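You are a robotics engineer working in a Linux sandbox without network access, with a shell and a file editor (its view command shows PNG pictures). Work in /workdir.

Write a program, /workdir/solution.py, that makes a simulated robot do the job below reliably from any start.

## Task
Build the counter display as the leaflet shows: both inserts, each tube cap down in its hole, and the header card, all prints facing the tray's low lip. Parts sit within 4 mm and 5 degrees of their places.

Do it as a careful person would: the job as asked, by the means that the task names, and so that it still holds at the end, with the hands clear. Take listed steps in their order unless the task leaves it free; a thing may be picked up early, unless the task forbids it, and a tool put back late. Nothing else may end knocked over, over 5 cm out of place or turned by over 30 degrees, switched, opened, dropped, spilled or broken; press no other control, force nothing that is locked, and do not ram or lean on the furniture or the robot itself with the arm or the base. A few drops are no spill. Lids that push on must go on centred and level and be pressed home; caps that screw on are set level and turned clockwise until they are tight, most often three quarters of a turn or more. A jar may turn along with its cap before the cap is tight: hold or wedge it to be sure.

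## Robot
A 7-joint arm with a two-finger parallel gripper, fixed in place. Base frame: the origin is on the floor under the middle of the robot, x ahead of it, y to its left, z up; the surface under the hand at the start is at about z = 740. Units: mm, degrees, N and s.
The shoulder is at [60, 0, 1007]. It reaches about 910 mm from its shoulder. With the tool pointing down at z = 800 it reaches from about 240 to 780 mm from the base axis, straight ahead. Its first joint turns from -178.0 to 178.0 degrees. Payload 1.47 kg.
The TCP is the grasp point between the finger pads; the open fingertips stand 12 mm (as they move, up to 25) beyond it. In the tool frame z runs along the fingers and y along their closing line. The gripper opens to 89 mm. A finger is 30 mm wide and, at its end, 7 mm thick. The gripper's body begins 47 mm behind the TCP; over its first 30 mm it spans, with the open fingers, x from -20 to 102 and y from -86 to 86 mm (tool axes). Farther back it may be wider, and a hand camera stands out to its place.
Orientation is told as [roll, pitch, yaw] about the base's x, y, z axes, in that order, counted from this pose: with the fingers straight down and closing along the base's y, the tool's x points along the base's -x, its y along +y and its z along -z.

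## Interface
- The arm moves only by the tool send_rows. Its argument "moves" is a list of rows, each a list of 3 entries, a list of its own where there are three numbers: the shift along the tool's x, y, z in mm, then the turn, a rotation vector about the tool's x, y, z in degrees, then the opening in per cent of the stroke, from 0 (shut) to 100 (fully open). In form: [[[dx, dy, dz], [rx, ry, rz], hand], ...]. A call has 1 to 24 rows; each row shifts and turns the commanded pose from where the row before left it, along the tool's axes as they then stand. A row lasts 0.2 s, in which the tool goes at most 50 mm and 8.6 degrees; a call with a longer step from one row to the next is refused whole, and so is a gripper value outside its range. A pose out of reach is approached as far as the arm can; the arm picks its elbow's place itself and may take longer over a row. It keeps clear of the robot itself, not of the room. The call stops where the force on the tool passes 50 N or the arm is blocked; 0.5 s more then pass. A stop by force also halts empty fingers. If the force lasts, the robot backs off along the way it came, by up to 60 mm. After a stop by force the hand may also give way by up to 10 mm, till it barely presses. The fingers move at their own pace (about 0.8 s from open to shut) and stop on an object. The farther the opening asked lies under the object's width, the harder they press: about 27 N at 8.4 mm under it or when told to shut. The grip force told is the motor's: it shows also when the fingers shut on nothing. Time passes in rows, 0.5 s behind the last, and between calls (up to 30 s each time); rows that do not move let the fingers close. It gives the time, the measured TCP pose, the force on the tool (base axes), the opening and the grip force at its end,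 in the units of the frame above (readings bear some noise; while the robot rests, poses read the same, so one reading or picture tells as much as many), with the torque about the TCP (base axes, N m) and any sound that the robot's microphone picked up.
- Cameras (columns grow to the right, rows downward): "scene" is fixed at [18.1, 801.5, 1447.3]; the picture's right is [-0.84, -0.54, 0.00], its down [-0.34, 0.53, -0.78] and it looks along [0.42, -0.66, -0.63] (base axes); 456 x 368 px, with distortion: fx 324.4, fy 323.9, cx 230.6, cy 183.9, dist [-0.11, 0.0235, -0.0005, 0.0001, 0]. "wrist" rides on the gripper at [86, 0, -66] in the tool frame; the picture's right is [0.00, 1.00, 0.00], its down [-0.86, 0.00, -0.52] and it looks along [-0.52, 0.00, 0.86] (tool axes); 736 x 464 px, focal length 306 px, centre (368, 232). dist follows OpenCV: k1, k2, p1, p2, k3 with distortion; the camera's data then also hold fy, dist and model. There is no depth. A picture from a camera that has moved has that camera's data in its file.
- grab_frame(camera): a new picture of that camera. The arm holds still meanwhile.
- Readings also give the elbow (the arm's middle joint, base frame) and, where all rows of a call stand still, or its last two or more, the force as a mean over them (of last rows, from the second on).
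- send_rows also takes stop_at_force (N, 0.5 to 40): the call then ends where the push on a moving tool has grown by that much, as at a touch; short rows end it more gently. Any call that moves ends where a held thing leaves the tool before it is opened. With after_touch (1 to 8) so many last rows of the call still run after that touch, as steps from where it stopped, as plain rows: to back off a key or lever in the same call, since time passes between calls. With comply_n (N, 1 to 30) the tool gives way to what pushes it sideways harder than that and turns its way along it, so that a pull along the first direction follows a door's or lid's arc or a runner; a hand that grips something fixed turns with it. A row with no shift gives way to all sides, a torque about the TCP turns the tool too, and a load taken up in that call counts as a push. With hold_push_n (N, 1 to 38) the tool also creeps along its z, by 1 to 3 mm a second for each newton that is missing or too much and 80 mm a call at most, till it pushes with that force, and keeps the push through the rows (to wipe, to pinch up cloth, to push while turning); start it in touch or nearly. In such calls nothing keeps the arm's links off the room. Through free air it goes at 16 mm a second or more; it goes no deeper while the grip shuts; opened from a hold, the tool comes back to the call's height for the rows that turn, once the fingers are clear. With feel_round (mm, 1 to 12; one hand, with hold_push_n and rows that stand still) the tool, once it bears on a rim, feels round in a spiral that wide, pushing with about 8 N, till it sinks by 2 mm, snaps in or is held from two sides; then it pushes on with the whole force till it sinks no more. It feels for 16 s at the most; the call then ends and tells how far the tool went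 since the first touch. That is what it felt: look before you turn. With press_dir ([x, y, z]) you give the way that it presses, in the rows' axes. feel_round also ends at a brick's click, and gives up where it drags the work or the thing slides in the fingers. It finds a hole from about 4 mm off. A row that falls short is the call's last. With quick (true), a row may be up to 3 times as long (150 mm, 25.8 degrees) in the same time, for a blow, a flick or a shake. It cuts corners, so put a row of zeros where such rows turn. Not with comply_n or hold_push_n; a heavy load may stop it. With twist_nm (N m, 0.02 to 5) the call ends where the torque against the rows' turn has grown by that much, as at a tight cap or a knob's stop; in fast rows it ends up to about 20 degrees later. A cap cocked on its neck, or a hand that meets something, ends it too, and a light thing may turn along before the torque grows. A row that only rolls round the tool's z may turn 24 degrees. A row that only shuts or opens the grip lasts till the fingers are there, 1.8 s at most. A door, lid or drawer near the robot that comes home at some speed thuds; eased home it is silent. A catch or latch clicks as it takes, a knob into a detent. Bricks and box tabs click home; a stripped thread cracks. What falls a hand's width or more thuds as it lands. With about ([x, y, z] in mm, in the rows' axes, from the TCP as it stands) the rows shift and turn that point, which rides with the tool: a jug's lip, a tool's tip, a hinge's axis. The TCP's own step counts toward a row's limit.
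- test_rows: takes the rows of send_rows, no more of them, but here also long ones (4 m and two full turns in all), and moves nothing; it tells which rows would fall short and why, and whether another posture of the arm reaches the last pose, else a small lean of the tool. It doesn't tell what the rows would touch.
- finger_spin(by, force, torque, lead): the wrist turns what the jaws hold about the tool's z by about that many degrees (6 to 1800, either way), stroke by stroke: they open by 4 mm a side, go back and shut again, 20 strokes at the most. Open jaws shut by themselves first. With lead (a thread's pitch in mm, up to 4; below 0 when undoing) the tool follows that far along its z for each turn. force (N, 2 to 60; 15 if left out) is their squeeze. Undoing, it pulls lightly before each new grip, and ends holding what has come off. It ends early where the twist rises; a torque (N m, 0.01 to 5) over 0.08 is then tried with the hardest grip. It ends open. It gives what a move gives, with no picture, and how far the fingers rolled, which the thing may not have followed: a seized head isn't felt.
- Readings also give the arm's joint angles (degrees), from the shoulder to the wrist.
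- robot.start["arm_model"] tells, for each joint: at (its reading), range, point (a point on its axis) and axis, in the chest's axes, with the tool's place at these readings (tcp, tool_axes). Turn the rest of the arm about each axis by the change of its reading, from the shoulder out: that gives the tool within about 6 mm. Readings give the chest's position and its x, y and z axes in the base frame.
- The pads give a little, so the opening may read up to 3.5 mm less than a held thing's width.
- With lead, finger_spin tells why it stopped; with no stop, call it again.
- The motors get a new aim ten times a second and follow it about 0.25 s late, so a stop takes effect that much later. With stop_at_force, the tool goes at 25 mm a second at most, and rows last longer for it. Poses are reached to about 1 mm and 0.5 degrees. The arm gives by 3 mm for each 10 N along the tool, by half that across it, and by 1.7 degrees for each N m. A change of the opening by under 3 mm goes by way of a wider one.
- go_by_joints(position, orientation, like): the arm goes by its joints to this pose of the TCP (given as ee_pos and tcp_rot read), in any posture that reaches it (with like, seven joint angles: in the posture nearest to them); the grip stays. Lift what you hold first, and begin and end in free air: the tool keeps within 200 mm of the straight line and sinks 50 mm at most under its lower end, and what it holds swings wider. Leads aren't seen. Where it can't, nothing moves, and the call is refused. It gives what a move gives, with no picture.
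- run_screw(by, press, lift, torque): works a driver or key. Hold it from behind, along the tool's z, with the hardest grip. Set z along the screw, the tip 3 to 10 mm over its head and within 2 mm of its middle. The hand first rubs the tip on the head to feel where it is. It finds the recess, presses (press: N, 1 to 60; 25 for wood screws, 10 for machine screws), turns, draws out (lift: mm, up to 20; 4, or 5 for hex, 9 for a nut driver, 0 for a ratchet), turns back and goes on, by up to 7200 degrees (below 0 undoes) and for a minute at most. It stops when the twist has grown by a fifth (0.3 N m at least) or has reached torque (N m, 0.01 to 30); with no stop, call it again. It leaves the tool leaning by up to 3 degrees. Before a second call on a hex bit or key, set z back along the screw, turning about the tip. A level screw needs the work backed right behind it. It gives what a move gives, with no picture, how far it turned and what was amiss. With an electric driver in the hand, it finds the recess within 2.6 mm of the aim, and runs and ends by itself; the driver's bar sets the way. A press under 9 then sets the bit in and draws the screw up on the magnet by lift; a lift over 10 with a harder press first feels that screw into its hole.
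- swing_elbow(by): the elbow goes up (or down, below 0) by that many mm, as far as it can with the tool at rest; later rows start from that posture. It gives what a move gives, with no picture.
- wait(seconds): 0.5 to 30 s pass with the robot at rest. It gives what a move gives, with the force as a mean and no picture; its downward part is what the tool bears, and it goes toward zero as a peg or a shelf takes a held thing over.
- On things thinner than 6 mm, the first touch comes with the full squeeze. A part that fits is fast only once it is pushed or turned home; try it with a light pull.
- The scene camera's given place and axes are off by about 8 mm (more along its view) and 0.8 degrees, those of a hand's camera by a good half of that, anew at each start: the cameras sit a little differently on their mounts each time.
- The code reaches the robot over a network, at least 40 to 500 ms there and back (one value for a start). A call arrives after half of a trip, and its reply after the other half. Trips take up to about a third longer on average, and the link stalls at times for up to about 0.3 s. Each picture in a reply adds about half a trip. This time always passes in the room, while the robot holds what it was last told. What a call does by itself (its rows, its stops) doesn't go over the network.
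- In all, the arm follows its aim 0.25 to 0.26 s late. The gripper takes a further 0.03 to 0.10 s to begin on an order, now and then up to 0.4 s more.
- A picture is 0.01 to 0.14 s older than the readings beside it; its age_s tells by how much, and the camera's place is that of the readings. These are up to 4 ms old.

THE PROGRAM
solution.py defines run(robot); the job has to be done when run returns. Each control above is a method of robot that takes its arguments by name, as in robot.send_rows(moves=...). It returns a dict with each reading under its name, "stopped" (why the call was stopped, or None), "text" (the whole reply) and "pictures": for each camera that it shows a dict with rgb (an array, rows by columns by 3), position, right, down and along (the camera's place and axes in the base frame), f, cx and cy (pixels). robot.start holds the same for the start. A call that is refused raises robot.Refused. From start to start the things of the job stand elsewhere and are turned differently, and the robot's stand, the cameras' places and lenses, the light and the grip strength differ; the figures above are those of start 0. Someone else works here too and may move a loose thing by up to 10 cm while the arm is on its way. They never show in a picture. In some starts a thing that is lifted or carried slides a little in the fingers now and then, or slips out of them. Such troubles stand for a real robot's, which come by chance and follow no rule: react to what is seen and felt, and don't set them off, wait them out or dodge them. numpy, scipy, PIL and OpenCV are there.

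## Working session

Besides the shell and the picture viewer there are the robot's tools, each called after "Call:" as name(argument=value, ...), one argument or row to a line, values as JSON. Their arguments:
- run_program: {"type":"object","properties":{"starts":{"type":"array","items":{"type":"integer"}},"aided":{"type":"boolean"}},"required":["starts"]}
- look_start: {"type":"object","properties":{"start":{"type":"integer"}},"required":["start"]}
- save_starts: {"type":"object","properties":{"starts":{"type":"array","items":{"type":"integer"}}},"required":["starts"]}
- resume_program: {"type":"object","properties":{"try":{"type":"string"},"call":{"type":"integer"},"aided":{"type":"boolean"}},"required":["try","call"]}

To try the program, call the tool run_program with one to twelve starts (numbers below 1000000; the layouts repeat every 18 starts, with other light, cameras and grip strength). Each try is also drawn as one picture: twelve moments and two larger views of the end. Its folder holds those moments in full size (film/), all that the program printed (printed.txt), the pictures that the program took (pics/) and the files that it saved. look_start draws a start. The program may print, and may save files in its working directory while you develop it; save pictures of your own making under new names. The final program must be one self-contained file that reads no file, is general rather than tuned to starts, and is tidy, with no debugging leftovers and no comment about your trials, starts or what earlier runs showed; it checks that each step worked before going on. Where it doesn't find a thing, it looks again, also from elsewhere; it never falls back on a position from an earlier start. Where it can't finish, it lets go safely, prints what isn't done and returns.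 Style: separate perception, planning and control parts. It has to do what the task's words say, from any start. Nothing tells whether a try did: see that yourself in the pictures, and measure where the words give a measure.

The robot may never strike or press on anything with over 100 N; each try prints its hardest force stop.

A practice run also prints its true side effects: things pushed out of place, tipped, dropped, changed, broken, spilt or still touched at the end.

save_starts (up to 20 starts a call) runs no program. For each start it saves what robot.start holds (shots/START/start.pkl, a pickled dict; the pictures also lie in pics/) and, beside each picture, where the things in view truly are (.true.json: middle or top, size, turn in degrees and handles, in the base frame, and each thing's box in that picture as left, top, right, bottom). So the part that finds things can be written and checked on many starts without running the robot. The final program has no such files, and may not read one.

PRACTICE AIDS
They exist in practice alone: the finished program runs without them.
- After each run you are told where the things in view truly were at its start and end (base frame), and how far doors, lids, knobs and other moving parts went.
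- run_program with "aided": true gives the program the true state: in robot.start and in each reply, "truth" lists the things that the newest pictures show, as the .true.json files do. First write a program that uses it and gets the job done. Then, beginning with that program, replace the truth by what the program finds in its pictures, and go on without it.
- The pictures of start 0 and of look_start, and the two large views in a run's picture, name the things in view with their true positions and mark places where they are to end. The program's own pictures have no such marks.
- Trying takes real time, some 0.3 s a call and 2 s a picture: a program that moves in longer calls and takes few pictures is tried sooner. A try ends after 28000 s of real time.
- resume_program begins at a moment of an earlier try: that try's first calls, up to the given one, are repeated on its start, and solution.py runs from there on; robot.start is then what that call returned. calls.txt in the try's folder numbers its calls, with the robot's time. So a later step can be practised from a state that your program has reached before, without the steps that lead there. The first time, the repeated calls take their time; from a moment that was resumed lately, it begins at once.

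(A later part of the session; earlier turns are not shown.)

```bash
cd /workdir && cat dev/src/e_plan.py dev/src/f_control.py
```

```text
# ======================================================================================
# Planning
# ======================================================================================

FINGERS_DOWN = np.diag([1.0, -1, -1, 1])
CAMERA_AT, CAMERA_SLANT = np.array([86.0, 0, -66]), 31.0
FINGER_HALF_WIDTH, STROKE = 15.0, 89.0
TRAVEL_MARGIN, TABLE_MARGIN = 16.0, 24.0


def hand(at, yaw, tilt=0.0):
    """A tool pose with the camera on the side of the azimuth yaw; tilt swings the fingers away from that side."""
    return frame(at, yaw, tilt) @ FINGERS_DOWN


def fingertip(width):
    """How far the fingertips stand beyond the TCP at an opening."""
    return np.sqrt(55 ** 2 - (width / 2 - 8.84) ** 2) - 30.04


def hand_balls(width):
    """Balls (x, y, z, radius) in the tool's axes that cover the hand."""
    tip, pad = fingertip(width), width / 2
    finger = [*[(x, pad + y, tip - z, 0) for x in both(FINGER_HALF_WIDTH) for y in (0, 7) for z in (0, 11)],
              *[(x, pad + 3.5, tip - z, 3.5) for x in (-8, 0, 8) for z in (3.5, 11)],
              *[(x, pad + 6.5, tip - z, 7) for x in both(9) for z in (22, 33)],
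              *[(x, pad + 12, tip - 45, 12) for x in both(8)], (0, pad + 25, tip - 63, 20), (0, pad / 2 + 36, -77, 23),
              (0, 18, -102, 40), (-49, 15, -100, 18), (-49, 15, -128, 18)]
    body = [(0, 0, -135, 45), (95, 0, -76, 30), (60, 0, -88, 27), (55, 0, -125, 27),
            (0, 0, -175, 48), (0, 0, -215, 52), (0, 0, -250, 55)]
    return np.r_[finger, np.multiply(finger, (1, -1, 1, 1)), body]


def part_balls(thing):
    """Balls (x, y, z, radius) in a part's axes that mark out its surface."""
    if thing.is_tube:
        heights = np.linspace(CAP_RADIUS, TUBE_LENGTH - 2, 8)
        radii = np.interp(heights, (CAP_HEIGHT, TUBE_LENGTH), (CAP_RADIUS, 1.5))
        halves = np.interp(heights, (CAP_HEIGHT, TUBE_LENGTH), (CAP_RADIUS, CRIMP_WIDTH / 2)) - radii
        return np.r_[[(side * x, 0, z, r) for x, z, r in zip(halves, heights, radii) for side in (-1, 1)],
                     np.c_[circle(CAP_RADIUS, (0, 0, 0), 6), np.zeros(6)]]
    low, high = thing.shape.corners.min(0), thing.shape.corners.max(0)
    points = lattice(*[np.linspace(a, b, int((b - a) / 24) + 2) if b - a > 5 else [0] for a, b in zip(low, high)])
    return np.c_[points, np.full(len(points), CARD_THICKNESS / 2 * (thing.kind == "card"))]


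def gaps(points, boxes):
    """The distance from each point to the nearest box; below zero inside one."""
    into, half = boxes
    flat = points.reshape(-1, 3)
    low, high = flat.min(0), flat.max(0)
    near = np.linalg.norm(np.maximum(np.abs(placed(into, (low + high)[None] / 2)[:, 0]) - half, 0), axis=1)
    near = near < np.linalg.norm(high - low) / 2 + 130
    beyond = np.abs(placed(into[near], flat)) - half[near, None]
    distance = np.linalg.norm(np.maximum(beyond, 0), axis=-1) + np.minimum(beyond.max(-1), 0)
    return distance.min(0, initial=130).reshape(points.shape[:-1])


class Kinematics:
    """The arm's joints, with the elbow up and the third joint at zero wherever a posture is chosen."""

    POINTS = np.array([(0, 0, 0), (0, 0, 0), (0, 0, 293), (52.5, 0, 293), (-25, 0, 635.5), (-25, 0, 635.5),
                       (-101, 0, 732.5)])
    TOOL = frame((-101, 0, 882.3), yaw=180)
    LOW = np.array([-165, -108, -1, 30, -150, 12, -166])
    HIGH = np.array([165, 110, 1, 168, 150, 165, 166])
    SWEEP = np.array([10, 10, 6, 8, 5, 5, 2.5])

    def __init__(self, shoulder):
        self.shoulder = np.asarray(shoulder, float)

    def forward(self, joints):
        """The tool poses, and points along the forearm, for rows of joint angles."""
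        joints = np.radians(np.atleast_2d(joints))
        chain, places = frame(self.shoulder), []
        for index, point in enumerate(self.POINTS):
            places.append(np.broadcast_to(placed(chain, point[None]), (len(joints), 1, 3)))
            a, b = (0, 1) if index % 2 == 0 else (2, 0)
            turn = np.tile(np.eye(4), (len(joints), 1, 1))
            turn[:, a, a] = turn[:, b, b] = np.cos(joints[:, index])
            turn[:, b, a] = np.sin(joints[:, index])
            turn[:, a, b] = -turn[:, b, a]
            turn[:, :3, 3] = point - turn[:, :3, :3] @ point
            chain = chain @ turn
        return chain @ self.TOOL, places[3] + np.linspace(0.4, 1, 4)[:, None] * (places[5] - places[3])

    def posture(self, pose, like=None):
        """Joint angles that reach a pose, nearest to some others; None where there are none."""
        last = np.radians(np.arange(-168, 169, 1.5))
        cos, sin = np.cos(last)[:, None], np.sin(last)[:, None]
        along = pose[:3, 2]
        offset, hinge = sin * pose[:3, 1] - cos * pose[:3, 0], -sin * pose[:3, 0] - cos * pose[:3, 1]
        wrist = pose[:3, 3] - 246.8 * along + 76 * offset - self.shoulder
        upper, fore = np.hypot(52.5, 293), np.hypot(77.5, 342.5)
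        upper_slant, fore_slant = np.arctan2(52.5, 293), np.arctan2(77.5, 342.5)
        stretch = ((wrist ** 2).sum(1) - upper ** 2 - fore ** 2) / (2 * upper * fore)
        bend = np.arccos(np.clip(stretch, -1, 1))
        base = np.arctan2(wrist[:, 1], wrist[:, 0])
        lift = (np.arctan2(np.hypot(wrist[:, 0], wrist[:, 1]), wrist[:, 2]) - upper_slant
                - np.arctan2(fore * np.sin(bend), upper + fore * np.cos(bend)))
        elbow = bend + upper_slant + fore_slant
        forearm = np.c_[np.sin(lift + elbow) * np.cos(base), np.sin(lift + elbow) * np.sin(base), np.cos(lift + elbow)]
        side = np.c_[-np.sin(base), np.cos(base), 0 * base]
        roll = np.arctan2(-(hinge * np.cross(side, forearm)).sum(1), (hinge * side).sum(1))
        pitch = np.arctan2(-(offset * forearm).sum(1), forearm @ along)
        angles = np.degrees(np.c_[base, lift, 0 * base, elbow, roll, pitch, last])
        skew = (forearm * hinge).sum(1)
        found = [angles[i] + skew[i] / (skew[i] - skew[i + 1]) * wrapped(angles[i + 1] - angles[i])
                 for i in np.nonzero((skew[:-1] < 0) != (skew[1:] < 0))[0]]
        found = [joints for joints in found if (joints >= self.LOW).all() and (joints <= self.HIGH).all()]
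        like = np.array([0, 0, 0, 90, 0, 90, 0]) if like is None else like
        return min(found, key=lambda joints: self.travel(joints, like), default=None)

    def travel(self, start, end):
        """About how far the hand sweeps between two postures."""
        return np.linalg.norm((np.asarray(start) - end) * self.SWEEP, axis=-1)

    def between(self, start, end, step):
        return np.linspace(start, end, int(self.travel(start, end) / step) + 2)

    def azimuth(self, point):
        return np.degrees(np.arctan2(*(point[:2] - self.shoulder[:2])[::-1]))

    def outward(self, point):
        return unit((point - self.shoulder) * (1, 1, 0))


class Space:
    """The free room for the arm with one opening and one load among some things."""

    def __init__(self, kinematics, table, things, width, load=None, hold=None):
        self.kinematics, self.table = kinematics, table
        base = frame(kinematics.shoulder * (1, 1, 0) + (0, 0, 900))
        into, half = solids(things)
        self.boxes = np.r_[into, [inverse(base)]], np.r_[half, [(70, 70, 170)]]
        self.balls = hand_balls(width)
        if load is not None:
            balls = part_balls(load)
            self.balls = np.r_[self.balls, np.c_[placed(hold, balls[:, :3]), balls[:, 3]]]

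    def clearance(self, joints, table_margin=0.0):
        """For rows of joint angles, the least distance to the things or to a level over the table."""
        poses, forearm = self.kinematics.forward(joints)
        points = np.concatenate([placed(poses, self.balls[:, :3]), forearm], axis=1)
        radii = np.r_[self.balls[:, 3], np.full(forearm.shape[1], 60)]
        return (np.minimum(gaps(points, self.boxes), points[..., 2] - self.table - table_margin) - radii).min(1)

    def route(self, start, goal):
        """Postures that lead freely and low from one to another, or None."""
        for margin, extra in ((TRAVEL_MARGIN, None), (TRAVEL_MARGIN, 0), (TRAVEL_MARGIN, 150), (TRAVEL_MARGIN / 2, 300)):
            path = self._shortest(np.array([start, goal] + ([] if extra is None else self._vias(start, goal, extra))), margin)
            if path is not None:
                return path
        return None

    def _vias(self, start, goal, extra):
        """Postures above and nearer than the direct way, and some more at random around it."""
        kinematics, chance, vias = self.kinematics, np.random.default_rng(extra), []
        offsets = [(share, back, 0, up) for share in (0, 0.33, 0.67, 1) for back in (0, 70, 160)
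                   for up in (0, 25, 55, 95, 140, 200, 270)]
        offsets += list(chance.uniform((0, -120, -150, 0), (1, 220, 150, 220), (extra, 4)))
        for share, back, aside, up in offsets:
            joints = start + share * (goal - start)
            pose = kinematics.forward(joints)[0][0]
            out = kinematics.outward(pose[:3, 3])
            via = kinematics.posture(shifted(pose, np.cross((0, 0, 1), out) * aside - out * back + (0, 0, up)), joints)
            if via is not None:
                vias += [via] + [np.r_[via[:6], end[6]] for end in (start, goal) if abs(end[6] - via[6]) > 30]
        return vias

    def _shortest(self, nodes, margin):
        """The shortest free way from the first node to the second; the margin may taper toward both."""
        kinematics = self.kinematics
        ends = kinematics.forward(nodes[:2])[0][:, :3, 3]
        tight = self.clearance(nodes[:2], TABLE_MARGIN)

        def free(joints):
            away = np.linalg.norm(kinematics.forward(joints)[0][:, None, :3, 3] - ends, axis=-1)
            return self.clearance(joints, TABLE_MARGIN) >= np.minimum(margin, (tight - 2 + 0.08 * away).min(1))

        nodes = nodes[np.r_[True, True, free(nodes)[2:]]]
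        heights = kinematics.forward(nodes)[0][:, 2, 3]
        costs = kinematics.travel(nodes[:, None], nodes[None]) + 60 + 0.4 * np.abs(heights[:, None] - heights)
        checked = set()
        for _ in range(600):
            before = dijkstra(costs, indices=1, return_predecessors=True)[1]
            path = [0]
            while path[-1] > 1 or len(path) == 1:
                path.append(before[path[-1]])
            if path[-1] < 0:
                return None
            for a, b in zip(path, path[1:]):
                if (a, b) not in checked and not free(kinematics.between(nodes[a], nodes[b], 16)).all():
                    costs[a, b] = costs[b, a] = 0
                    break
                checked.add((a, b))
            else:
                return nodes[path]
        return None


@dataclass
class Grasp:
    """How the hand takes a part. hold is the part's pose in the tool's axes once the pads have aligned it."""
    pose: np.ndarray
    hold: np.ndarray
    width: float
    opening: float
    release: float
    cost: float
    sideways: bool = False


@dataclass
class Station:
    """A tool pose at a part, and the pose before it from which a straight line leads there."""
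    pose: np.ndarray
    way: np.ndarray
    before: np.ndarray
    cost: float


@dataclass
class Move:
    thing: Thing
    grasp: Grasp
    pick: Station
    target: Thing
    put: Station

    @property
    def cost(self):
        return self.grasp.cost + self.pick.cost + self.put.cost


def top_grasp(thing, side, along, tilt, lean, depth, widths, cost):
    """A grasp over the top of an upright part, across its thickness.

    side: the azimuth of the camera in the part's axes; along: how far toward it the fingers are;
    tilt: within the part's plane; lean: out of it; widths: the part's, before taking, after letting go
    """
    pinch = frame((0, 0, thing.shape.corners[:, 2].max() - depth), side) @ frame((along, 0, 0))
    tool = hand((0, 0, 0), 0, tilt) @ frame((0, 0, -fingertip(widths[0])))
    cost += 0.4 * abs(along) + 1.5 * abs(tilt) + 6 * abs(lean)
    return Grasp(thing.pose @ pinch @ frame(roll=lean) @ tool, inverse(pinch @ tool), *widths, cost)


def insert_grasps(insert, firm):
    """Grasps of an insert; the firm ones are upright, near the middle and shallow enough for the tray."""
    widths = (INSERT_WIDTH, INSERT_WIDTH + 17, INSERT_WIDTH + 13)
    depth = 13 if insert.kind == "tall insert" else 8
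    if firm:
        return [top_grasp(insert, side, along, 0, 0, depth, widths, 0) for side in (0, 180) for along in (0, 20, -20, 40, -40)]
    return [top_grasp(insert, side, along, tilt, lean, 15, widths, 0) for side in (0, 180) for along in (0, 30, -30, 60, -60)
            for tilt in (0, 20, -20, 35, -35) for lean in (0, 6, -6, 12, -12, 18, -18)]


def card_grasps(card):
    """Grasps of the card; those from which the camera sees the near edge from top to bottom come first."""
    widths = (CARD_THICKNESS, 30, 22)
    grasps = [top_grasp(card, side, along, tilt, lean, 22, widths, 0) for side in (0, 180) for along in (25, 45, 65, 0, -30, -60)
              for tilt in (0, 15, -15, 30, -30, 45, -45) for lean in (0, 3, -3, 6, -6, 9, -9)]
    for grasp in grasps:
        grasp.cost += 60 * (abs(placed(inverse(grasp.hold), CAMERA_AT[None])[0, 0]) < CARD_WIDTH / 2 + 12)
    return grasps


def crimp_grasps(tube, best_side):
    return [top_grasp(tube, side, 0, tilt, 0, 16, (5, 30, 22), 80 * (side != best_side))
            for side in (0, 180) for tilt in (0, 12, -12)]


def flank_grasp(tube, table, side, tilt, along, lean, cost):
    """A grasp of a lying tube by its flanks, with the fingers' lowest corner just over the table.

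    side: 0 puts the camera over the crimp; along: how far from the tube's middle toward the crimp;
    tilt: over the tube's axis; lean: across it
    """
    axis = tube.pose[:3, 2]
    level = frame((*tube.middle[:2], table + 1.5), np.degrees(np.arctan2(axis[1], axis[0])))
    width = np.interp(TUBE_LENGTH / 2 + along, (CAP_HEIGHT, TUBE_LENGTH), (2 * CAP_RADIUS, CRIMP_WIDTH))
    opening = width + (12 if lean else 16)
    heel = np.copysign(FINGER_HALF_WIDTH, tilt)
    reach = FINGER_HALF_WIDTH * (1 if side == 0 else -1) - heel
    pose = (level @ frame((along, 0, 0), side)
            @ frame((-reach * np.cos(np.radians(tilt)), 0, (opening / 2 + 7) * np.sin(np.radians(abs(lean)))), roll=lean)
            @ hand((0, 0, 0), 0, tilt) @ frame((-heel, 0, -fingertip(width))))
    return Grasp(pose, inverse(pose) @ tube.pose, width, opening, opening + 4, cost, sideways=True)


def raising_grasps(tube, table):
    """Grasps from which a lying tube can be stood on its cap: the hand leans over the crimp."""
    return [flank_grasp(tube, table, 0, tilt, along, 0, 1.5 * (27 - tilt) + along)
            for tilt in (27, 21, 15, 9) for along in (2, 12)]


def shifting_grasps(tube, table, leans=(0, 10, -10)):
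    """Grasps with which a lying tube can be laid elsewhere; they lean only where the tube is round."""
    return [flank_grasp(tube, table, side, tilt, along, lean, abs(tilt) + abs(along - 2) + 8 * abs(lean))
< truncated lines 300-320 >
...elf, pose):
        """0 where a pose's x axis points away from the robot, else 180."""
        return 0 if pose[:3, 0] @ self.kinematics.outward(pose[:3, 3]) > 0 else 180

    def next_move(self, thing, goals):
        """The first move on a thing's way to one of its goals, or None where there is no way."""
        if thing.kind == "card":
            return self._move(thing, thing, card_grasps(thing), goals)
        if not thing.is_tube:
            def direct(insert):
                return self._move(thing, insert, insert_grasps(insert, True), goals)

            return (direct(thing) or self._move(thing, thing, insert_grasps(thing, False), self.spots(thing), direct)
                    or self._move(thing, thing, insert_grasps(thing, False), goals))
        side = self.outer_end(goals[0][1].pose)

        def plant(tube):
            return self._move(thing, tube, crimp_grasps(tube, side), goals)

        def stand(tube):
            return self._move(thing, tube, raising_grasps(tube, self.eye.table), self.spots(thing, tube, True), plant)

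        if thing.rest != "lying":
            return plant(thing) or self._move(thing, thing, crimp_grasps(thing, side), self.spots(thing, thing, True), plant)
        return stand(thing) or self._move(thing, thing, shifting_grasps(thing, self.eye.table), self.spots(thing), stand)

    def clearing_move(self, tube, display):
        """The move that lays a tube elsewhere if the parts of the display would leave no room to take it."""
        later = Planner(self.kinematics, self.eye, self.things + display)
        later.ground, table = self.ground, self.eye.table

        def stand(lying):
            return later._move(tube, lying, raising_grasps(lying, table), later.spots(tube, lying, True), enough=1)

        if tube.rest != "lying" or any(later.pick_station(tube, tube, grasp, spare=3)
                                       for grasp in raising_grasps(tube, table) + shifting_grasps(tube, table, [0])):
            return None
        return self._move(tube, tube, shifting_grasps(tube, table), later.spots(tube), stand)

    def redirected(self, move, targets):
        """A move, whose thing is in the hand, with the first of some targets that can be reached; or None."""
        for _, target in targets:
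            put = self.put_station(move.thing, target, move.grasp)
            if put is not None:
                return Move(move.thing, move.grasp, move.pick, target, put)
        return None

    def _move(self, real, thing, grasps, targets, onward=None, enough=4):
        """The best of the first few moves that bring a thing to a target from which it can go on."""
        picks = ((grasp, self.pick_station(real, thing, grasp)) for grasp in sorted(grasps, key=lambda grasp: grasp.cost))
        picks = (pick for pick in picks if pick[1] is not None)
        picks = list(itertools.islice(picks, 4 if onward or thing.rest == "lying" else None))
        moves = []
        for extra, target in targets if picks else ():
            own = [Move(thing, grasp, pick, target, put) for grasp, pick in picks
                   if (put := self.put_station(real, target, grasp)) is not None]
            after = onward(target) if own and onward else None
            if own and (onward is None or after is not None):
                for move in own:
                    move.put.cost += extra + 0.03 * self.kinematics.travel(move.pick.before, move.put.before)
                    move.put.cost += after.cost if after else 0
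                moves.append(min(own, key=lambda move: move.cost))
            if len(moves) >= enough:
                break
        return min(moves, key=lambda move: move.cost, default=None)

    def pick_station(self, real, thing, grasp, spare=0.0):
        rise = {"card": 34, "tall insert": 45, "low insert": 45}.get(thing.kind, 70 if grasp.sideways else 45)
        return self.station(grasp.pose, [(0, 0, rise)], self.space(grasp.opening + 2 * spare, without=[real]))

    def put_station(self, real, target, grasp):
        pose = target.pose @ inverse(grasp.hold)
        if target.rest != "built":
            away = [-55 * pose[:3, 2] + (0, 0, 20)] if grasp.sideways and target.rest == "upright" else []
            return self.station(pose, [(0, 0, 45)] + away, self.space(max(grasp.opening, grasp.release), without=[real]))
        lift = self.release_height(target, grasp.hold, grasp.release)
        rise = {"card": 66, "tall insert": 52, "low insert": 66}.get(target.kind, HOLE_DEPTH + 22)
        return self.station(raised(pose, lift), [(0, 0, max(rise, lift + 12) - lift)],
                             self.space(grasp.release, without=[real]), least=0.5)

    def release_height(self, target, hold, width):
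        """How far over its place a part must be let go, since a finger can't go down beside the tall insert."""
        if target.kind != "low insert":
            return 0.0
        tips = lattice(both(FINGER_HALF_WIDTH), both(width / 2), [fingertip(width)])
        return INSERT_HEIGHTS["tall insert"] + 2 - placed(inverse(hold), tips)[:, 2].min()

    def station(self, pose, ways, space, least=1.0):
        """The station at a pose if straight lines from it along all the ways are free; the first is the way in."""
        joints = self.kinematics.posture(pose)
        ends = [] if joints is None else [self.kinematics.posture(shifted(pose, way), joints) for way in ways]
        if not ends or any(end is None or self.kinematics.travel(joints, end) > 450 for end in ends):
            return None
        clearance = space.clearance(np.vstack([np.linspace(joints, end, 5) for end in ends]))
        if clearance.min() < least or clearance[4] < 5:
            return None
        stretched, wound = 50 - min(joints[3], ends[0][3]), abs(joints[6]) - 140
        cost = 3 * max(0, 10 - clearance[1:].min()) + 2 * max(0, stretched) + max(0, wound)
        return Station(pose, np.array(ways[-1], float), ends[0], cost)

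    def spots(self, real, thing=None, standing=False):
        """Free places on the table for a thing, each with its cost, the best first."""
        thing = thing or real
        low, high = self.ground.min(0)[0], self.ground.max(0)[0]
        places = lattice(np.arange(low[0], high[0], 25), np.arange(low[1], high[1], 25), [self.eye.table])
        reach = np.linalg.norm((places - self.kinematics.shoulder)[:, :2], axis=1)
        inside = np.array([cv2.pointPolygonTest(self.ground, tuple(place[:2]), True) for place in places])
        usable = (reach > 320) & (reach < 690) & (inside > 25)
        places, reach, inside = places[usable], reach[usable], inside[usable]
        lie = np.eye(4) if standing else inverse(frame((*thing.middle[:2], self.eye.table))) @ thing.pose
        boxes = solids([other for other in self.things if other is not real and other.rest != "held"])
        outline = part_balls(thing)[::2]
        spots = []
        for yaw in range(-180, 180, 30):
            turned = frame(yaw=yaw) @ lie
            room = (gaps(places[:, None] + placed(turned, outline[:, :3]), boxes) - outline[:, 3]).min(1)
            cost = (0.12 * np.linalg.norm((places - thing.middle)[:, :2], axis=1) + 0.5 * np.maximum(0, 90 - room)
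                    + 0.5 * np.maximum(0, 90 - inside) + 0.3 * np.maximum(0, reach - 600) + 0.05 * abs(yaw) * (not standing))
            spots += [(price, shifted(turned, place)) for price, place in zip(cost[room > 18], places[room > 18])]
        for price, pose in sorted(spots, key=lambda spot: spot[0])[:900]:
            yield price, thing.at(pose, "upright" if standing else thing.rest)

    def looking(self, camera, yaw, tilt):
        """The tool pose that puts the camera at a point."""
        pose = hand((0, 0, 0), yaw, tilt)
        return shifted(pose, camera - pose[:3, :3] @ CAMERA_AT)

    def survey_poses(self, turn=0.0):
        """Tool poses, above everything on the table, from which the camera sees all of it."""
        stops = ((45, 350, 0, -31), (42, 520, 0, -40), (10, 500, 0, -40), (-22, 480, 0, -40), (-25, 350, 0, -31),
                 (-10, 230, -80, -31), (10, 370, 0, -31))
        poses = []
        for azimuth, reach, yaw, tilt in stops:
            camera = frame(self.kinematics.shoulder * (1, 1, 0), azimuth + turn) @ (reach, 0, self.eye.table + 435, 1)
            poses.append(self.looking(camera[:3], azimuth + turn + yaw, tilt))
        return poses

    def vantage(self, space, point, distances, yaws, tilts):
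        """The first free posture in which the camera has a point ahead, above the fingers in its picture."""
        for distance, tilt, yaw in itertools.product(distances, tilts, yaws):
            sight = hand((0, 0, 0), yaw, tilt + CAMERA_SLANT - 8)[:3, 2]
            joints = self.kinematics.posture(self.looking(point - distance * sight, yaw, tilt))
            if joints is not None and joints[3] > 40 and space.clearance(joints, TABLE_MARGIN)[0] > TRAVEL_MARGIN + 8:
                return joints
        return None


@dataclass
class Place:
    """Where a part belongs: its pose in the axes of the part that bears it, and how far it sinks into that one."""
    kind: str
    base: Thing
    offset: np.ndarray
    depth: float
    part: Thing = None

    @property
    def pose(self):
        return self.base.pose @ self.offset

    def goals(self):
        turns = (0, 180) if self.kind in INSERT_HEIGHTS else (0,)
        return [(0, Thing(self.kind, self.pose @ frame(yaw=turn), "built")) for turn in turns]


def display_places(planner, tray, inserts):
    """The places in the leaflet's order. A row is filled from its inner end, so the camera sees the free holes."""
    places = [Place(kind, tray, frame((0, INSERT_PLACES[kind], TRAY_FLOOR)), TRAY_RIM - TRAY_FLOOR) for kind in INSERT_HEIGHTS]
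    for kind, colours in TUBE_ROWS.items():
        row = [Place(colour + " tube", inserts[kind], frame((x, 0, INSERT_HEIGHTS[kind] - HOLE_DEPTH)), HOLE_DEPTH)
               for colour, x in zip(colours, HOLE_XS)]
        places += row if planner.outer_end(tray.pose) == 0 else row[::-1]
    return places + [Place("card", tray, frame((0, SLOT_MIDDLE, TRAY_FLOOR)), TRAY_RIM - TRAY_FLOOR)]


def finished_display(planner, tray):
    """The inserts and the tubes as they will stand in the tray."""
    inserts = {kind: Thing(kind, tray.pose @ frame((0, y, TRAY_FLOOR))) for kind, y in INSERT_PLACES.items()}
    return [Thing(place.kind, place.pose, "built") for place in display_places(planner, tray, inserts)[:-1]]


# ======================================================================================
# Control
# ======================================================================================

TOOL_AT_ZERO = np.diag([-1.0, 1, -1, 1])
ROW_SHIFT, ROW_TURN, ROWS_PER_CALL = 42.0, 7.5, 24
TOUCH = 4.0


class Trouble(Exception):
    """A step did not go as planned."""


class Arm:
    """Moves the tool and the fingers, and checks that they get there."""

    def __init__(self, robot):
        self.robot, self.reading = robot, robot.start
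        self.aim, self.opening = self.pose, min(self.width, STROKE)

    @property
    def pose(self):
        roll, pitch, yaw = self.reading["tcp_rot"]
        return frame(self.reading["ee_pos"], yaw, pitch, roll) @ TOOL_AT_ZERO

    @property
    def joints(self):
        return np.array(self.reading["joint angles"], float)

    @property
    def width(self):
        return self.reading["width"]

    def rest(self):
        """Lets the arm come to rest, and gives the mean upward force on the tool."""
        self.reading = self.robot.wait(seconds=0.5)
        return self.reading["wrist_force"][2]

    def picture(self):
        self.rest()
        return self.robot.grab_frame(camera="wrist")["pictures"]["wrist"]

    def grip(self, opening):
        opening = float(np.clip(opening, 0, STROKE))
        if abs(opening - self.opening) > 0.5:
            self.opening = opening
            self._send([self.aim])

    def glide(self, goal):
        """Goes straight to a pose through free air."""
        if not self._send(self._line(goal, ROW_SHIFT / 2)):
            raise Trouble("the arm was stopped")

    def probe(self, goal, step=5.0, force=TOUCH):
        """Goes straight and slowly to a pose, or till the tool touches something. Gives the distance left."""
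        self._send(self._line(goal, step), stop_at_force=force)
        return apart(self.pose, goal)[0] if self.reading["stopped"] or apart(self.pose, goal)[0] > 5 else 0.0

    def follow(self, kinematics, route):
        """Leads the tool along the way that it takes when the joints go evenly from posture to posture."""
        poses = []
        for start, end in zip(route, route[1:]):
            marks = kinematics.forward(np.linspace(start, end, 13))[0]
            pace = max(max(shift / ROW_SHIFT, turn / ROW_TURN) for shift, turn in map(apart, marks, marks[1:]))
            count = int(12 * pace) + 1
            shares = np.r_[0.3, np.arange(1, count), count - 0.3, count] / count
            poses += list(kinematics.forward(start + shares[:, None] * (end - start))[0])
        if not self._send([*self._line(poses[0], ROW_SHIFT), *poses[1:]]):
            raise Trouble("the arm was stopped")
        self.settle(poses[-1], route[-1])

    def settle(self, goal, like=None):
        """Goes by the joints, which is more exact than by rows, to a pose that is near or in wide free air."""
        angles = Rotation.from_matrix((goal @ TOOL_AT_ZERO)[:3, :3]).as_euler("xyz", degrees=True)
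        try:
            self.reading = self.robot.go_by_joints(position=goal[:3, 3].tolist(), orientation=angles.tolist(),
                                                   like=(self.joints if like is None else like).tolist())
        except self.robot.Refused:
            self.glide(goal)
            return
        self.aim = self.pose if self.reading["stopped"] else goal
        if self.reading["stopped"]:
            raise Trouble("the arm was stopped")

    def _line(self, goal, step):
        twist = twist_between(self.aim, goal)
        count = int(max(np.linalg.norm(twist[:3]) / step, np.linalg.norm(twist[3:]) / ROW_TURN)) + 1
        return [self.aim @ twisted(twist * share / count) for share in range(1, count + 1)]

    def _send(self, poses, **options):
        """Sends the rows that lead through some poses. Tells whether the tool got to the last."""
        for first in range(0, len(poses), ROWS_PER_CALL):
            part = [self.aim, *poses[first:first + ROWS_PER_CALL]]
            rows = [[step[:3].tolist(), step[3:].tolist(), 100 * self.opening / STROKE]
                    for step in map(twist_between, part, part[1:])]
            self.reading = self.robot.send_rows(moves=rows, **options)
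            distance, angle = apart(self.pose, part[-1])
            if self.reading["stopped"] or distance > 8 or angle > 3:
                self.aim = self.pose
                return False
            self.aim = part[-1]
        return True
```

```bash
cd /workdir && cat dev/src/g_job.py dev/debug.py dev/mk.sh dev/pt.py dev/show.py dev/t1.py
```

```text
# ======================================================================================
# The job
# ======================================================================================

SURVEY_HEIGHT, ATTEMPTS = 360.0, 12
ENTRY_OFFSETS = ((0, 0), (0, 0), (1.2, 0), (-1.2, 0), (0, 1.2), (0, -1.2), (2.4, 0), (-2.4, 0), (0, 2.4), (0, -2.4))


class Unfinished(Exception):
    """The job can't go on."""


class Job:
    """Leads through the steps, and keeps track of where the things are."""

    def __init__(self, robot):
        self.arm = Arm(robot)
        self.eye = Eye(robot.start["pictures"]["wrist"], self.arm.pose)
        self.kinematics = Kinematics(np.add(robot.start["chest position"], robot.start["arm_model"]["point"][0]))
        self.things, self.places = [], []
        self.planner = Planner(self.kinematics, self.eye, self.things)
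        self.move = None
        self.hold = None
        self.missed = set()

    def run(self):
        self.get_bearings()
        tray = self.the("tray")
        self.places = display_places(self.planner, tray, {kind: self.the(kind) for kind in INSERT_HEIGHTS})
        self.make_room(tray)
        for place in self.places:
            self.fill(place)
        self.rise()

    def the(self, kind):
        return next(thing for thing in self.things if thing.kind == kind)

    def others(self, thing):
        return [other for other in self.things if other is not thing]

    # ---------------------------------------------------------------- getting about

    def space(self):
        if self.move is None:
            return self.planner.space(self.arm.opening)
        return self.planner.space(self.arm.width, self.move.thing, self.hold)

    def travel(self, joints):
        route = self.space().route(self.arm.joints, joints)
        if route is None:
            raise Trouble("there is no free way for the arm")
        self.arm.follow(self.kinematics, route)

    def rise(self):
        height = self.eye.table + SURVEY_HEIGHT - self.arm.pose[2, 3]
        if height > 0:
            self.arm.glide(raised(self.arm.aim, height))

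    # ---------------------------------------------------------------- looking

    def look(self):
        """Takes a picture, and notes the things that it shows to be gone from their places."""
        view = View(self.arm.picture(), self.arm.pose, self.eye)
        if self.move is not None:
            self.move.thing.pose = self.arm.pose @ self.hold
        if self.planner.ground is not None:
            self.missed |= {thing for thing in self.things if thing.kind in PARTS
                            and self.eye.misses(view, thing, self.others(thing))}
        return view

    def look_at(self, point, distances, yaws, tilts):
        """A view of a point from the first free one of some sides, counted from straight outward; or None."""
        joints = self.planner.vantage(self.space(), point, distances, self.kinematics.azimuth(point) + np.array(yaws), tilts)
        if joints is None:
            return None
        self.travel(joints)
        return self.look()

    def survey(self, turn):
        """Views of the whole table from high above it."""
        views = []
        for pose in self.planner.survey_poses(turn):
            joints = self.kinematics.posture(pose)
            if self.planner.ground is None:
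                self.arm.settle(pose, joints)
            else:
                self.travel(joints)
            views.append(self.look())
        return views

    def get_bearings(self):
        """Finds all parts, the height of the table and the camera's mount."""
        self.rise()
        for turn in (0, 10, -10):
            views = self.survey(turn)
            self.things[:] = take_stock(self.eye, views)
            lacking = PARTS - collections.Counter(thing.kind for thing in self.things)
            if not lacking:
                break
        else:
            raise Unfinished("not found: " + ", ".join(lacking))
        self.planner.mark_ground()
        self.touch_table()
        tray = self.the("tray")
        for yaws, tilts in (((0, 30, -30), (0, -15)), ((90, 70, 50), (-10, -25, 5)), ((-90, -70, -50), (-10, -25, 5)),
                            ((-145, 145, -125, 125), (-10, 5, 20))):
            views.append(self.look_at(tray.middle, (250, 290, 330, 380), yaws, tilts))
        views = masked([view for view in views if view], [thing for thing in self.things if thing.kind in ("leaflet", "card")])
        flat = [thing for thing in self.things if thing.kind in PARTS and thing.kind != "card" and thing not in self.missed]
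        self.eye.calibrate(views, flat, self.things)

    def touch_table(self):
        self.arm.grip(40)
        peg = Thing("pink tube", frame((*self.the("tray").middle[:2], self.eye.table)))
        for _, spot in self.planner.spots(peg, standing=True):
            point = spot.pose[:3, 3] + (0, 0, fingertip(40))
            pose = hand(point, self.kinematics.azimuth(point))
            station = self.planner.station(raised(pose, 3), [(0, 0, 40)], self.space())
            if station is not None:
                self.travel(station.before)
                self.arm.probe(raised(pose, 12))
                touched = self.arm.probe(raised(pose, -15), step=2.5, force=3) > 0
                change = self.arm.pose[2, 3] - pose[2, 3]
                self.arm.glide(raised(pose, 50))
                if touched and abs(change) < 12:
                    self.eye.table += change
                    for thing in self.things:
                        thing.pose = raised(thing.pose, change)
                return

    def refit(self, view, thing):
        """Corrects a resting thing's pose by a view. Tells whether the view bears it out."""
        fitted, share = self.eye.fit([view], thing, ON_TABLE, self.others(thing), (12, 7, 4, 2, 2))
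        if share > SUPPORTED:
            thing.pose = fitted.pose
        return share > SUPPORTED

    def find(self, thing):
        """Looks for a thing that is not where it was: around that place from several sides, then everywhere."""
        point = np.r_[thing.middle[:2], self.eye.table]

        def outlooks():
            for yaws in ((0, 30, -30), (80, 55), (-80, -55)):
                yield [self.look_at(point, (380, 430, 330, 500), yaws, (-23, -10, -40, -55))], area_around(point, 190)
            for turn in (0, 10):
                yield self.survey(turn), WORK_AREA

        for views, area in outlooks():
            found = all(views) and sightings(self.eye, views, thing.kind, area, self.others(thing))
            if found:
                thing.pose, thing.rest = found[0].pose, found[0].rest
                if thing.kind == "card":
                    self.the("block").pose = block_of(thing).pose
                self.missed.discard(thing)
                return
        raise Unfinished(f"the {thing.kind} is lost")

    def find_missed(self):
        while self.missed:
            self.find(min(self.missed, key=self.things.index))

    # ---------------------------------------------------------------- moving parts

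    def make_room(self, tray):
        """Lays tubes aside that could not be taken any more once the display has grown."""
        for tube in [thing for thing in self.things if thing.is_tube]:
            try:
                self.find_missed()
                move = self.planner.clearing_move(tube, finished_display(self.planner, tray))
                if move is not None:
                    self.take(move)
                    self.set_down()
            except Trouble:
                self.recover()
                if self.move is not None:
                    self.set_down()

    def fill(self, place):
        """Brings a part to its place, by way of the table where it needs another grasp."""
        for _ in range(ATTEMPTS):
            try:
                if self.move is None:
                    self.find_missed()
                    self.take(self.choose(place))
                if self.move.target.rest == "built":
                    self.seat(place)
                    return
                self.set_down()
            except Trouble:
                self.recover(place)
        raise Unfinished(f"the {place.kind} could not be placed")

    def recover(self, place=None):
        """Backs out after trouble. A thing that is still in the hand gets a new target."""
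        arm, move = self.arm, self.move
        if move is not None and not self.holds():
            thing, self.move = move.thing, None
            rest = next(iter(thing.shape.rests))
            thing.pose, thing.rest = self.eye.resting(thing.kind, rest, *arm.pose[:2, 3], heading(thing.pose)).pose, rest
            self.missed.add(thing)
        if arm.pose[2, 3] < self.eye.table + 200:
            arm.probe(raised(arm.pose, 50))
        if self.move is not None:
            self.find_missed()
            built = move.target.rest == "built" and self.planner.redirected(move, place.goals())
            lying = move.target.rest == "lying"
            spots = self.planner.spots(move.thing, move.target, move.thing.is_tube and not lying)
            self.move = built or self.planner.redirected(move, spots) or move

    def holds(self):
        """Whether the thing is still between the fingers."""
        self.arm.rest()
        return self.arm.width > max(self.arm.opening, 0) + 1

    def choose(self, place):
        """The next move of the handiest part for a place."""
        parts = [thing for thing in self.things if thing.kind == place.kind and thing.rest != "built"]
        parts.sort(key=lambda thing: np.linalg.norm(thing.middle - self.arm.pose[:3, 3]) + 1000 * (thing.rest == "lying"))
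        for part in parts:
            move = self.planner.next_move(part, place.goals())
            if move is not None:
                return move
        raise Unfinished(f"there is no way to take the {place.kind}")

    def take(self, move):
        """Picks a thing up, after a last look at it."""
        arm, thing, grasp, planned = self.arm, move.thing, move.grasp, move.thing.pose
        arm.grip(grasp.opening)
        self.travel(move.pick.before)
        view = self.look()
        if thing.kind != "card" and not (self.refit(view, thing) and self.eye.shows([view], thing) > 0.5):
            self.missed.add(thing)
            raise Trouble(f"the {thing.kind} is not where it was")
        self.missed.discard(thing)
        pose = thing.pose @ inverse(planned) @ grasp.pose
        if apart(pose, grasp.pose)[0] > 8:
            raise Trouble(f"the {thing.kind} has shifted")
        arm.settle(shifted(pose, 0.7 * move.pick.way))
        if arm.probe(raised(pose, 3)) > 2:
            self.missed.add(thing)
            raise Trouble("the fingers met something")
        arm.settle(pose)
        arm.grip(grasp.width - 10)
        self.move, self.hold, thing.rest = move, grasp.hold, "held"
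        arm.glide(shifted(pose, move.pick.way))

    def measure_hold(self, view):
        """Corrects by a view how the thing sits in the fingers. Tells whether the view shows it there."""
        thing = self.move.thing
        freedom = DANGLING if thing.is_tube else BETWEEN_PADS
        pinch = self.arm.pose @ frame((0, 0, fingertip(self.move.grasp.width) - 5))
        fitted, share = self.eye.fit([view], thing, freedom, reaches=(12, 7, 4, 2, 2), pivot=pinch)
        if share > SUPPORTED:
            thing.pose, self.hold = fitted.pose, inverse(self.arm.pose) @ fitted.pose
        return share > SUPPORTED

    def set_down(self):
        arm, move = self.arm, self.move
        self.travel(move.put.before)
        self.look()
        pose = move.target.pose @ inverse(self.hold)
        arm.probe(raised(pose, 8))
        if not 1 < arm.probe(raised(pose, -8), step=2.5, force=3) < 16:
            raise Trouble("the table was not where it was expected")
        self.let_go(move.target, move.put.way)

    def let_go(self, target, way):
        thing = self.move.thing
        self.arm.grip(self.move.grasp.release)
        thing.pose, thing.rest, self.move = target.pose, target.rest, None
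        self.arm.glide(shifted(self.arm.aim, way))

    def seat(self, place):
        """Lowers the held part into its place, and tries again beside it where it meets the rim."""
        arm, move = self.arm, self.move
        self.travel(move.put.before)
        for across in ENTRY_OFFSETS:
            view = self.look()
            if place.kind != "card":
                self.measure_hold(view)
            if not self.refit(view, place.base):
                self.missed.add(place.base)
                raise Trouble(f"the {place.base.kind} is not where it was")
            target = min((goal for _, goal in place.goals()), key=lambda goal: apart(goal.pose, move.target.pose)[1])
            pose = target.pose @ inverse(self.hold)
            if self.enter(place, shifted(pose, place.pose[:3, :2] @ across)):
                self.let_go(place.goals()[0][1], move.put.way)
                place.part, place.base.rest = move.thing, "built"
                self.refit(self.look(), place.part if place.kind in INSERT_HEIGHTS else place.base)
                return
            arm.glide(shifted(move.put.pose, move.put.way))
        raise Trouble(f"the {place.kind} does not go in")

    def enter(self, place, pose):
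        """Leads the tool down to a pose at which the held part sits in its place. Tells whether it got there.

        An insert goes down a little ahead of its place, clear of what stands behind it.
        """
        arm, back = self.arm, place.pose[:3, 1] * (place.kind in INSERT_HEIGHTS)
        drop = self.planner.release_height(self.move.target, self.hold, self.move.grasp.release)
        entry = raised(shifted(pose, -4 * back), drop or place.depth + 2)
        arm.settle(raised(entry, max(6, arm.pose[2, 3] - entry[2, 3])))
        if arm.probe(entry):
            return False
        if drop:
            arm.settle(raised(shifted(pose, 1.5 * back), drop))
            arm.settle(raised(pose, drop))
            return True
        arm.settle(entry)
        free = arm.rest()
        arm.settle(raised(entry, -4.5))
        if arm.rest() - free > 3:
            return False
        if back.any():
            if arm.probe(raised(shifted(pose, -4 * back), 4)) > 4:
                return False
            arm.settle(raised(pose, 4))
        return arm.probe(raised(pose, -6), step=3, force=3) < 12


def run(robot):
    Job(robot).run()


# ---- development logging (not part of the final program)
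import pickle, time, traceback
np.set_printoptions(precision=1, suppress=True, linewidth=200)
NAMES={'display tray':'tray','tall display insert':'tall insert','low display insert':'low insert','header card':'card','body cream travel tube':'cream tube','foot balm travel tube':'pink tube','hand cream travel tube':'green tube','display leaflet':'leaflet','slotted block':'block'}
class Spy:
    def __init__(s,r): s.r=r; s.start=r.start; s.Refused=r.Refused; s.n=0; s.t=0; s.truth=[]; s.job=None; s.k=0; s.seen={}
    def __getattr__(s,name):
        def call(**kw):
            s.n+=1
            try: r=getattr(s.r,name)(**kw)
            except s.r.Refused as e: log('   REFUSED',name,str(e)[:80]); raise
            s.t=r.get('time_s',s.t)
            if r.get('stopped'): log('   stop:',r['stopped'][:(34 if 'as was asked' in r['stopped'] else 200)],r['ee_pos'],r['wrist_force'],r['torque'],'w',r['width'])
            if 'thud' in r['text'] or 'sound' in r['text'] or 'heard' in r['text']: log('   SOUND',[l for l in r['text'].split('\n') if 'thud' in l or 'sound' in l or 'heard' in l])
            if name=='grab_frame':
                t=r.get('truth') or []; s.truth=[dict(x,kind=NAMES.get(x['name'],x['name'])) for x in (t['things'] if isinstance(t,dict) else t)]
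                J=s.job; p=dict(r['pictures']['wrist']); p['png']=cv2.imencode('.png',p.pop('rgb'))[1]
                pickle.dump({'pic':p,'truth':s.truth,'tool':J.arm.pose,'width':J.arm.width,'mount':J.eye.mount,'given':J.eye.given,'table':J.eye.table,'grey':J.eye.grey,'things':[(x.kind,x.pose,x.rest) for x in J.things],'hold':J.hold if J.move else None,'sideways':bool(J.move and J.move.grasp.sideways),'call':s.n},open('p%03d.pkl'%s.k,'wb')); s.k+=1
            return r
        return call
SPY=None
def log(*a): print('%4d %5.0f'%(SPY.n,SPY.t),*a,flush=True)
def off(th):
    m=th.middle; c=[t for t in SPY.truth if t['kind']==th.kind]
    if not c: return '-'
    t=min(c,key=lambda t:np.linalg.norm(t['centre']-m)); dy=wrapped(heading(th.pose)-t['yaw'])
    if 'insert' in th.kind: dy=(dy+90)%180-90
    return 'err %s tilt %s'%(np.r_[m-t['centre'],dy],t.get('tilt'))
def wrap(cls,name,before=None,after=None):
    f=getattr(cls,name,None)
    if f is None: return
    def g(self,*a,**k):
        c=before(self,*a,**k) if before else None
        r=f(self,*a,**k)
        if after: after(self,r,c,*a,**k)
        return r
    setattr(cls,name,g)
LAST={}
wrap(Eye,'fit',after=lambda s,r,c,*a,**k:LAST.update(share=r[1]))
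wrap(Eye,'calibrate',after=lambda s,r,c,*a,**k:log('calibrated',np.round(twist_between(np.eye(4),s.mount),2).tolist(),'%.2f'%r,'table %.1f'%s.table))
wrap(Job,'fill',before=lambda s,p:log('=== FILL',p.kind,p.offset[:3,3]))
wrap(Job,'find',before=lambda s,t,*a:log('FIND',t.kind,t.middle),after=lambda s,r,c,t,*a:log('  found',t.rest,t.middle,off(t)))
wrap(Job,'take',before=lambda s,m:log('take',m.thing.kind,m.thing.rest,m.thing.middle,'->',m.target.rest,m.target.middle,'cost %d/%d/%d'%(m.grasp.cost,m.pick.cost,m.put.cost)),after=lambda s,r,c,m:log('  took w',s.arm.width))
wrap(Job,'refit',before=lambda s,v,t,*a,**k:t.pose,after=lambda s,r,c,v,t,*a,**k:log('  refit p%03d'%(SPY.k-1),t.kind,r,'%.2f'%LAST['share'],'moved',np.r_[(t.pose-c)[:2,3],wrapped(heading(t.pose)-heading(c))],off(t)))
wrap(Job,'measure_hold',after=lambda s,r,c,*a,**k:s.move and log('  hold p%03d'%(SPY.k-1),r,'%.2f'%LAST['share'],twist_between(s.move.grasp.hold,s.hold),off(s.move.thing),'w',s.arm.width))
wrap(Job,'enter',after=lambda s,r,c,p,pose,*a,**k:log('  enter',r,'at',twist_between(pose,s.arm.pose)[:3]*[1,1,-1],s.arm.reading['wrist_force'],s.arm.reading['torque']))
wrap(Job,'look',before=lambda s:set(s.missed),after=lambda s,r,c:s.missed-c and log('  MISSED p%03d'%(SPY.k-1),[(t.kind,t.middle.round()) for t in s.missed-c]))
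wrap(Arm,'_send',after=lambda s,r,c,poses,**k:(not r and not s.reading['stopped']) and log('  SHORT',len(poses),[np.round(apart(s.pose,p)[0]) for p in poses][-30:],s.joints,s.reading['text'][:300]))
_init=Trouble.__init__
def _tinit(s,*a): log('  TROUBLE',*a); _init(s,*a)
Trouble.__init__=_tinit
_jinit=Job.__init__
def _ji(s,r): _jinit(s,r); r.job=s
Job.__init__=_ji
_run=run
def run(robot):
    global SPY
    SPY=Spy(robot); t0=time.time()
    import sys, io, contextlib
    with open('log.txt','w') as f:
        with contextlib.redirect_stdout(f):
            try: _run(SPY)
            except Exception: traceback.print_exc(file=f); err=traceback.format_exc()[-300:]
            else: err=''
    print('calls',SPY.n,'pics',SPY.k,'sim %.0f real %.0f cpu %.0f'%(SPY.t,time.time()-t0,time.process_time()),err)
#!/bin/sh
cd /workdir; cat dev/src/*.py > solution.py; [ "$1" = final ] || cat dev/debug.py >> solution.py; python3 -m py_compile solution.py; python3 -m pyflakes solution.py 2>/dev/null | head; rm -rf __pycache__
import pickle,glob,sys,time
for f in ('a_head','b_parts','c_see','d_stock','e_plan'): exec(open(f'/workdir/dev/src/{f}.py').read())
_Eye=Eye
NOM=np.array([[0,-np.cos(np.radians(31)),-np.sin(np.radians(31)),86],[1,0,0,0],[0,-np.sin(np.radians(31)),np.cos(np.radians(31)),-66],[0,0,0,1.]])
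def Eye():
    return _Eye(dict(position=NOM[:3,3],right=NOM[:3,0],down=NOM[:3,1],along=NOM[:3,2]),np.eye(4))
def toolof(d): r=d['rot']; return frame(d['ee'],r[2],r[1],r[0])@np.diag([-1.,1,-1,1])
np.set_printoptions(precision=2,suppress=True,linewidth=170)
NAMES={'display tray':'tray','tall display insert':'tall insert','low display insert':'low insert','header card':'card','body cream travel tube':'cream tube','foot balm travel tube':'pink tube','hand cream travel tube':'green tube','display leaflet':'leaflet','slotted block':'block'}
def load(files,eye):
    views=[];T={}
    for f in files:
        d=pickle.load(open(f,'rb')); views.append(View(d['pic'],toolof(d),eye)); views[-1].d=d
        for t in d['truth'] or []: T[(t['name'],tuple(t['centre']))]=t
    return views,[dict(t,kind=NAMES.get(t['name'],t['name'])) for t in T.values()]
def err(th,T):
    m=th.middle
    if th.kind=='leaflet': m=placed(th.pose,np.array([[0,96.5,132.]]))[0]
    c=[t for t in T if t['kind']==th.kind]
    if not c: return np.r_[m[:2],0]
    t=min(c,key=lambda t:np.linalg.norm(t['centre']-m)); dy=wrapped(heading(th.pose)-t['yaw'])
    if 'insert' in th.kind: dy=(dy+90)%180-90
    return np.r_[(m-t['centre'])[:2],dy]
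def draw(view,things,scale=1,reach=None):
    im=cv2.resize(np.clip(view.rgb,0,255).astype(np.uint8)[:,:,::-1],None,fx=scale,fy=scale,interpolation=cv2.INTER_CUBIC)
    m=cv2.resize((~view.open).astype(np.uint8),None,fx=scale,fy=scale,interpolation=cv2.INTER_NEAREST)>0
    im[m]=im[m]//2+np.uint8([60,0,0])
    for th in things:
        for line in [silhouette(view,th)]+[rim_line(view,th,r) for r in th.shape.rims]:
            for u in view.project(placed(th.pose,line[0])): cv2.circle(im,tuple(((u+.5)*scale).astype(int)),0 if scale<2 else 1,(0,0,255),-1)
        if reach:
            for e in edges_of(view,th,reach,[o for o in things if o is not th]):
                for u in e.pixels: cv2.circle(im,tuple(((u+.5)*scale).astype(int)),0 if scale<2 else 1,(0,255,0),-1)
    return im
RUNS=sorted(glob.glob('/workdir/runs/009_*')+glob.glob('/workdir/runs/010_*'))
def topdown(W,title='',sc=0.55,extra=()):
    im=np.full((int(800*sc),int(1200*sc),3),235,np.uint8)
    f=lambda P:np.c_[(700-P[:,1])*sc,(950-P[:,0])*sc].astype(np.int32)
    col={'tray':(30,50,90),'card':(0,0,0),'block':(160,160,160),'leaflet':(255,200,200),'tin':(200,80,0),'tall insert':(60,140,190),'low insert':(110,190,230),'cream tube':(120,200,200),'pink tube':(160,110,240),'green tube':(80,160,60)}
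    for t in sorted(W,key=lambda t:(t.kind!='leaflet',t.kind!='tray')):
        cv2.fillConvexPoly(im,cv2.convexHull(f(placed(t.pose,t.shape.corners))),col[t.kind])
        if t.is_tube: cv2.circle(im,tuple(f(placed(t.pose,np.array([[0,0,8.]])))[0]),3,(0,0,0),-1)
        if t.kind=='tray': cv2.polylines(im,[f(placed(t.pose,np.array([[-99,60,0],[99,60,0.]])))],0,(0,0,255),2)
    for r in (320,690): cv2.circle(im,tuple(f(np.array([[60,0.]]))[0]),int(r*sc),(200,200,200),1)
    for P in extra:
        for u in f(P): cv2.circle(im,tuple(u),1,(0,0,255),-1)
    cv2.putText(im,title,(4,16),0,0.55,(0,0,0),1); return im
def shot(f,eye=None):
    d=pickle.load(open(f,'rb')); p=d['pic']; p['rgb']=cv2.imdecode(p['png'],1)
    if eye is None:
        eye=Eye(); eye.mount,eye.table,eye.grey=d['mount'],d['table'],d['grey']; eye.given=d.get('given',NOM)
    v=View(p,d['tool'],eye); v.d=d; v.things=[Thing(*t) for t in d['things']]
    for t in v.things:
        if t.rest=='held': t.pose=d['tool']@d['hold']
    v.truth=d['truth']; v.held=next((t for t in v.things if t.rest=='held'),None)
    v.get=lambda k:[t for t in v.things if t.kind==k][0]
    return v
exec(open('/workdir/dev/pt.py').read())
# usage: show.py run scale cols w h  pNNN:kind ...
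run=glob.glob('/workdir/runs/%s*'%sys.argv[1])[0]; sc=float(sys.argv[2]); cols=int(sys.argv[3]); w,h=int(sys.argv[4]),int(sys.argv[5]); ims=[]
for a in sys.argv[6:]:
    k,kind=(a.split(':')+[''])[:2]; v=shot(run+'/p%03d.pkl'%int(k))
    c=[t for t in v.things if t.kind.startswith(kind)] if kind!='held' else [v.held]
    th=min(c,key=lambda t:np.linalg.norm(t.middle-v.d['tool'][:3,3]))
    im=draw(v,[th] if kind else [],sc,3); u=v.project(th.middle) if kind else v.centre
    x0=int(np.clip(u[0]-w/2,0,736-w)*sc); y0=int(np.clip(u[1]-h/2,0,464-h)*sc)
    im=im[y0:y0+int(h*sc),x0:x0+int(w*sc)].copy(); cv2.putText(im,a,(4,16),0,0.55,(0,255,255),1); ims.append(im)
while len(ims)%cols: ims.append(ims[0]*0)
cv2.imwrite('/workdir/view/a.png',np.vstack([np.hstack(ims[i:i+cols]) for i in range(0,len(ims),cols)]))
exec(open('/workdir/dev/pt.py').read())
F=lambda e:str(np.round(e).astype(int).tolist()).replace(' ','')
for run in RUNS[int(sys.argv[1]):int(sys.argv[2])]:
    eye=Eye(); t0=time.time()
    views,T=load(sorted(glob.glob(run+'/s?.pkl')),eye)
    W=take_stock(eye,views)
    print(run[-7:],len(W),F(twist_between(np.eye(4),eye.mount)[:3]),end=' ')
    for t in W:
        if t.kind in('tin','block'): continue
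        print(t.kind[:3]+F(err(t,T)),'%d/%d'%(100*eye.shows(views,t),100*eye.fit(views,t,LEANING if t.kind=='card' else ON_TABLE,[o for o in W if o is not t],(2,))[1]),end=' ')
    print('t %.1f'%(time.time()-t0))
    pickle.dump((eye.mount,[(t.kind,t.pose,t.rest) for t in W]),open(run+'/stock.pk','wb'))
```

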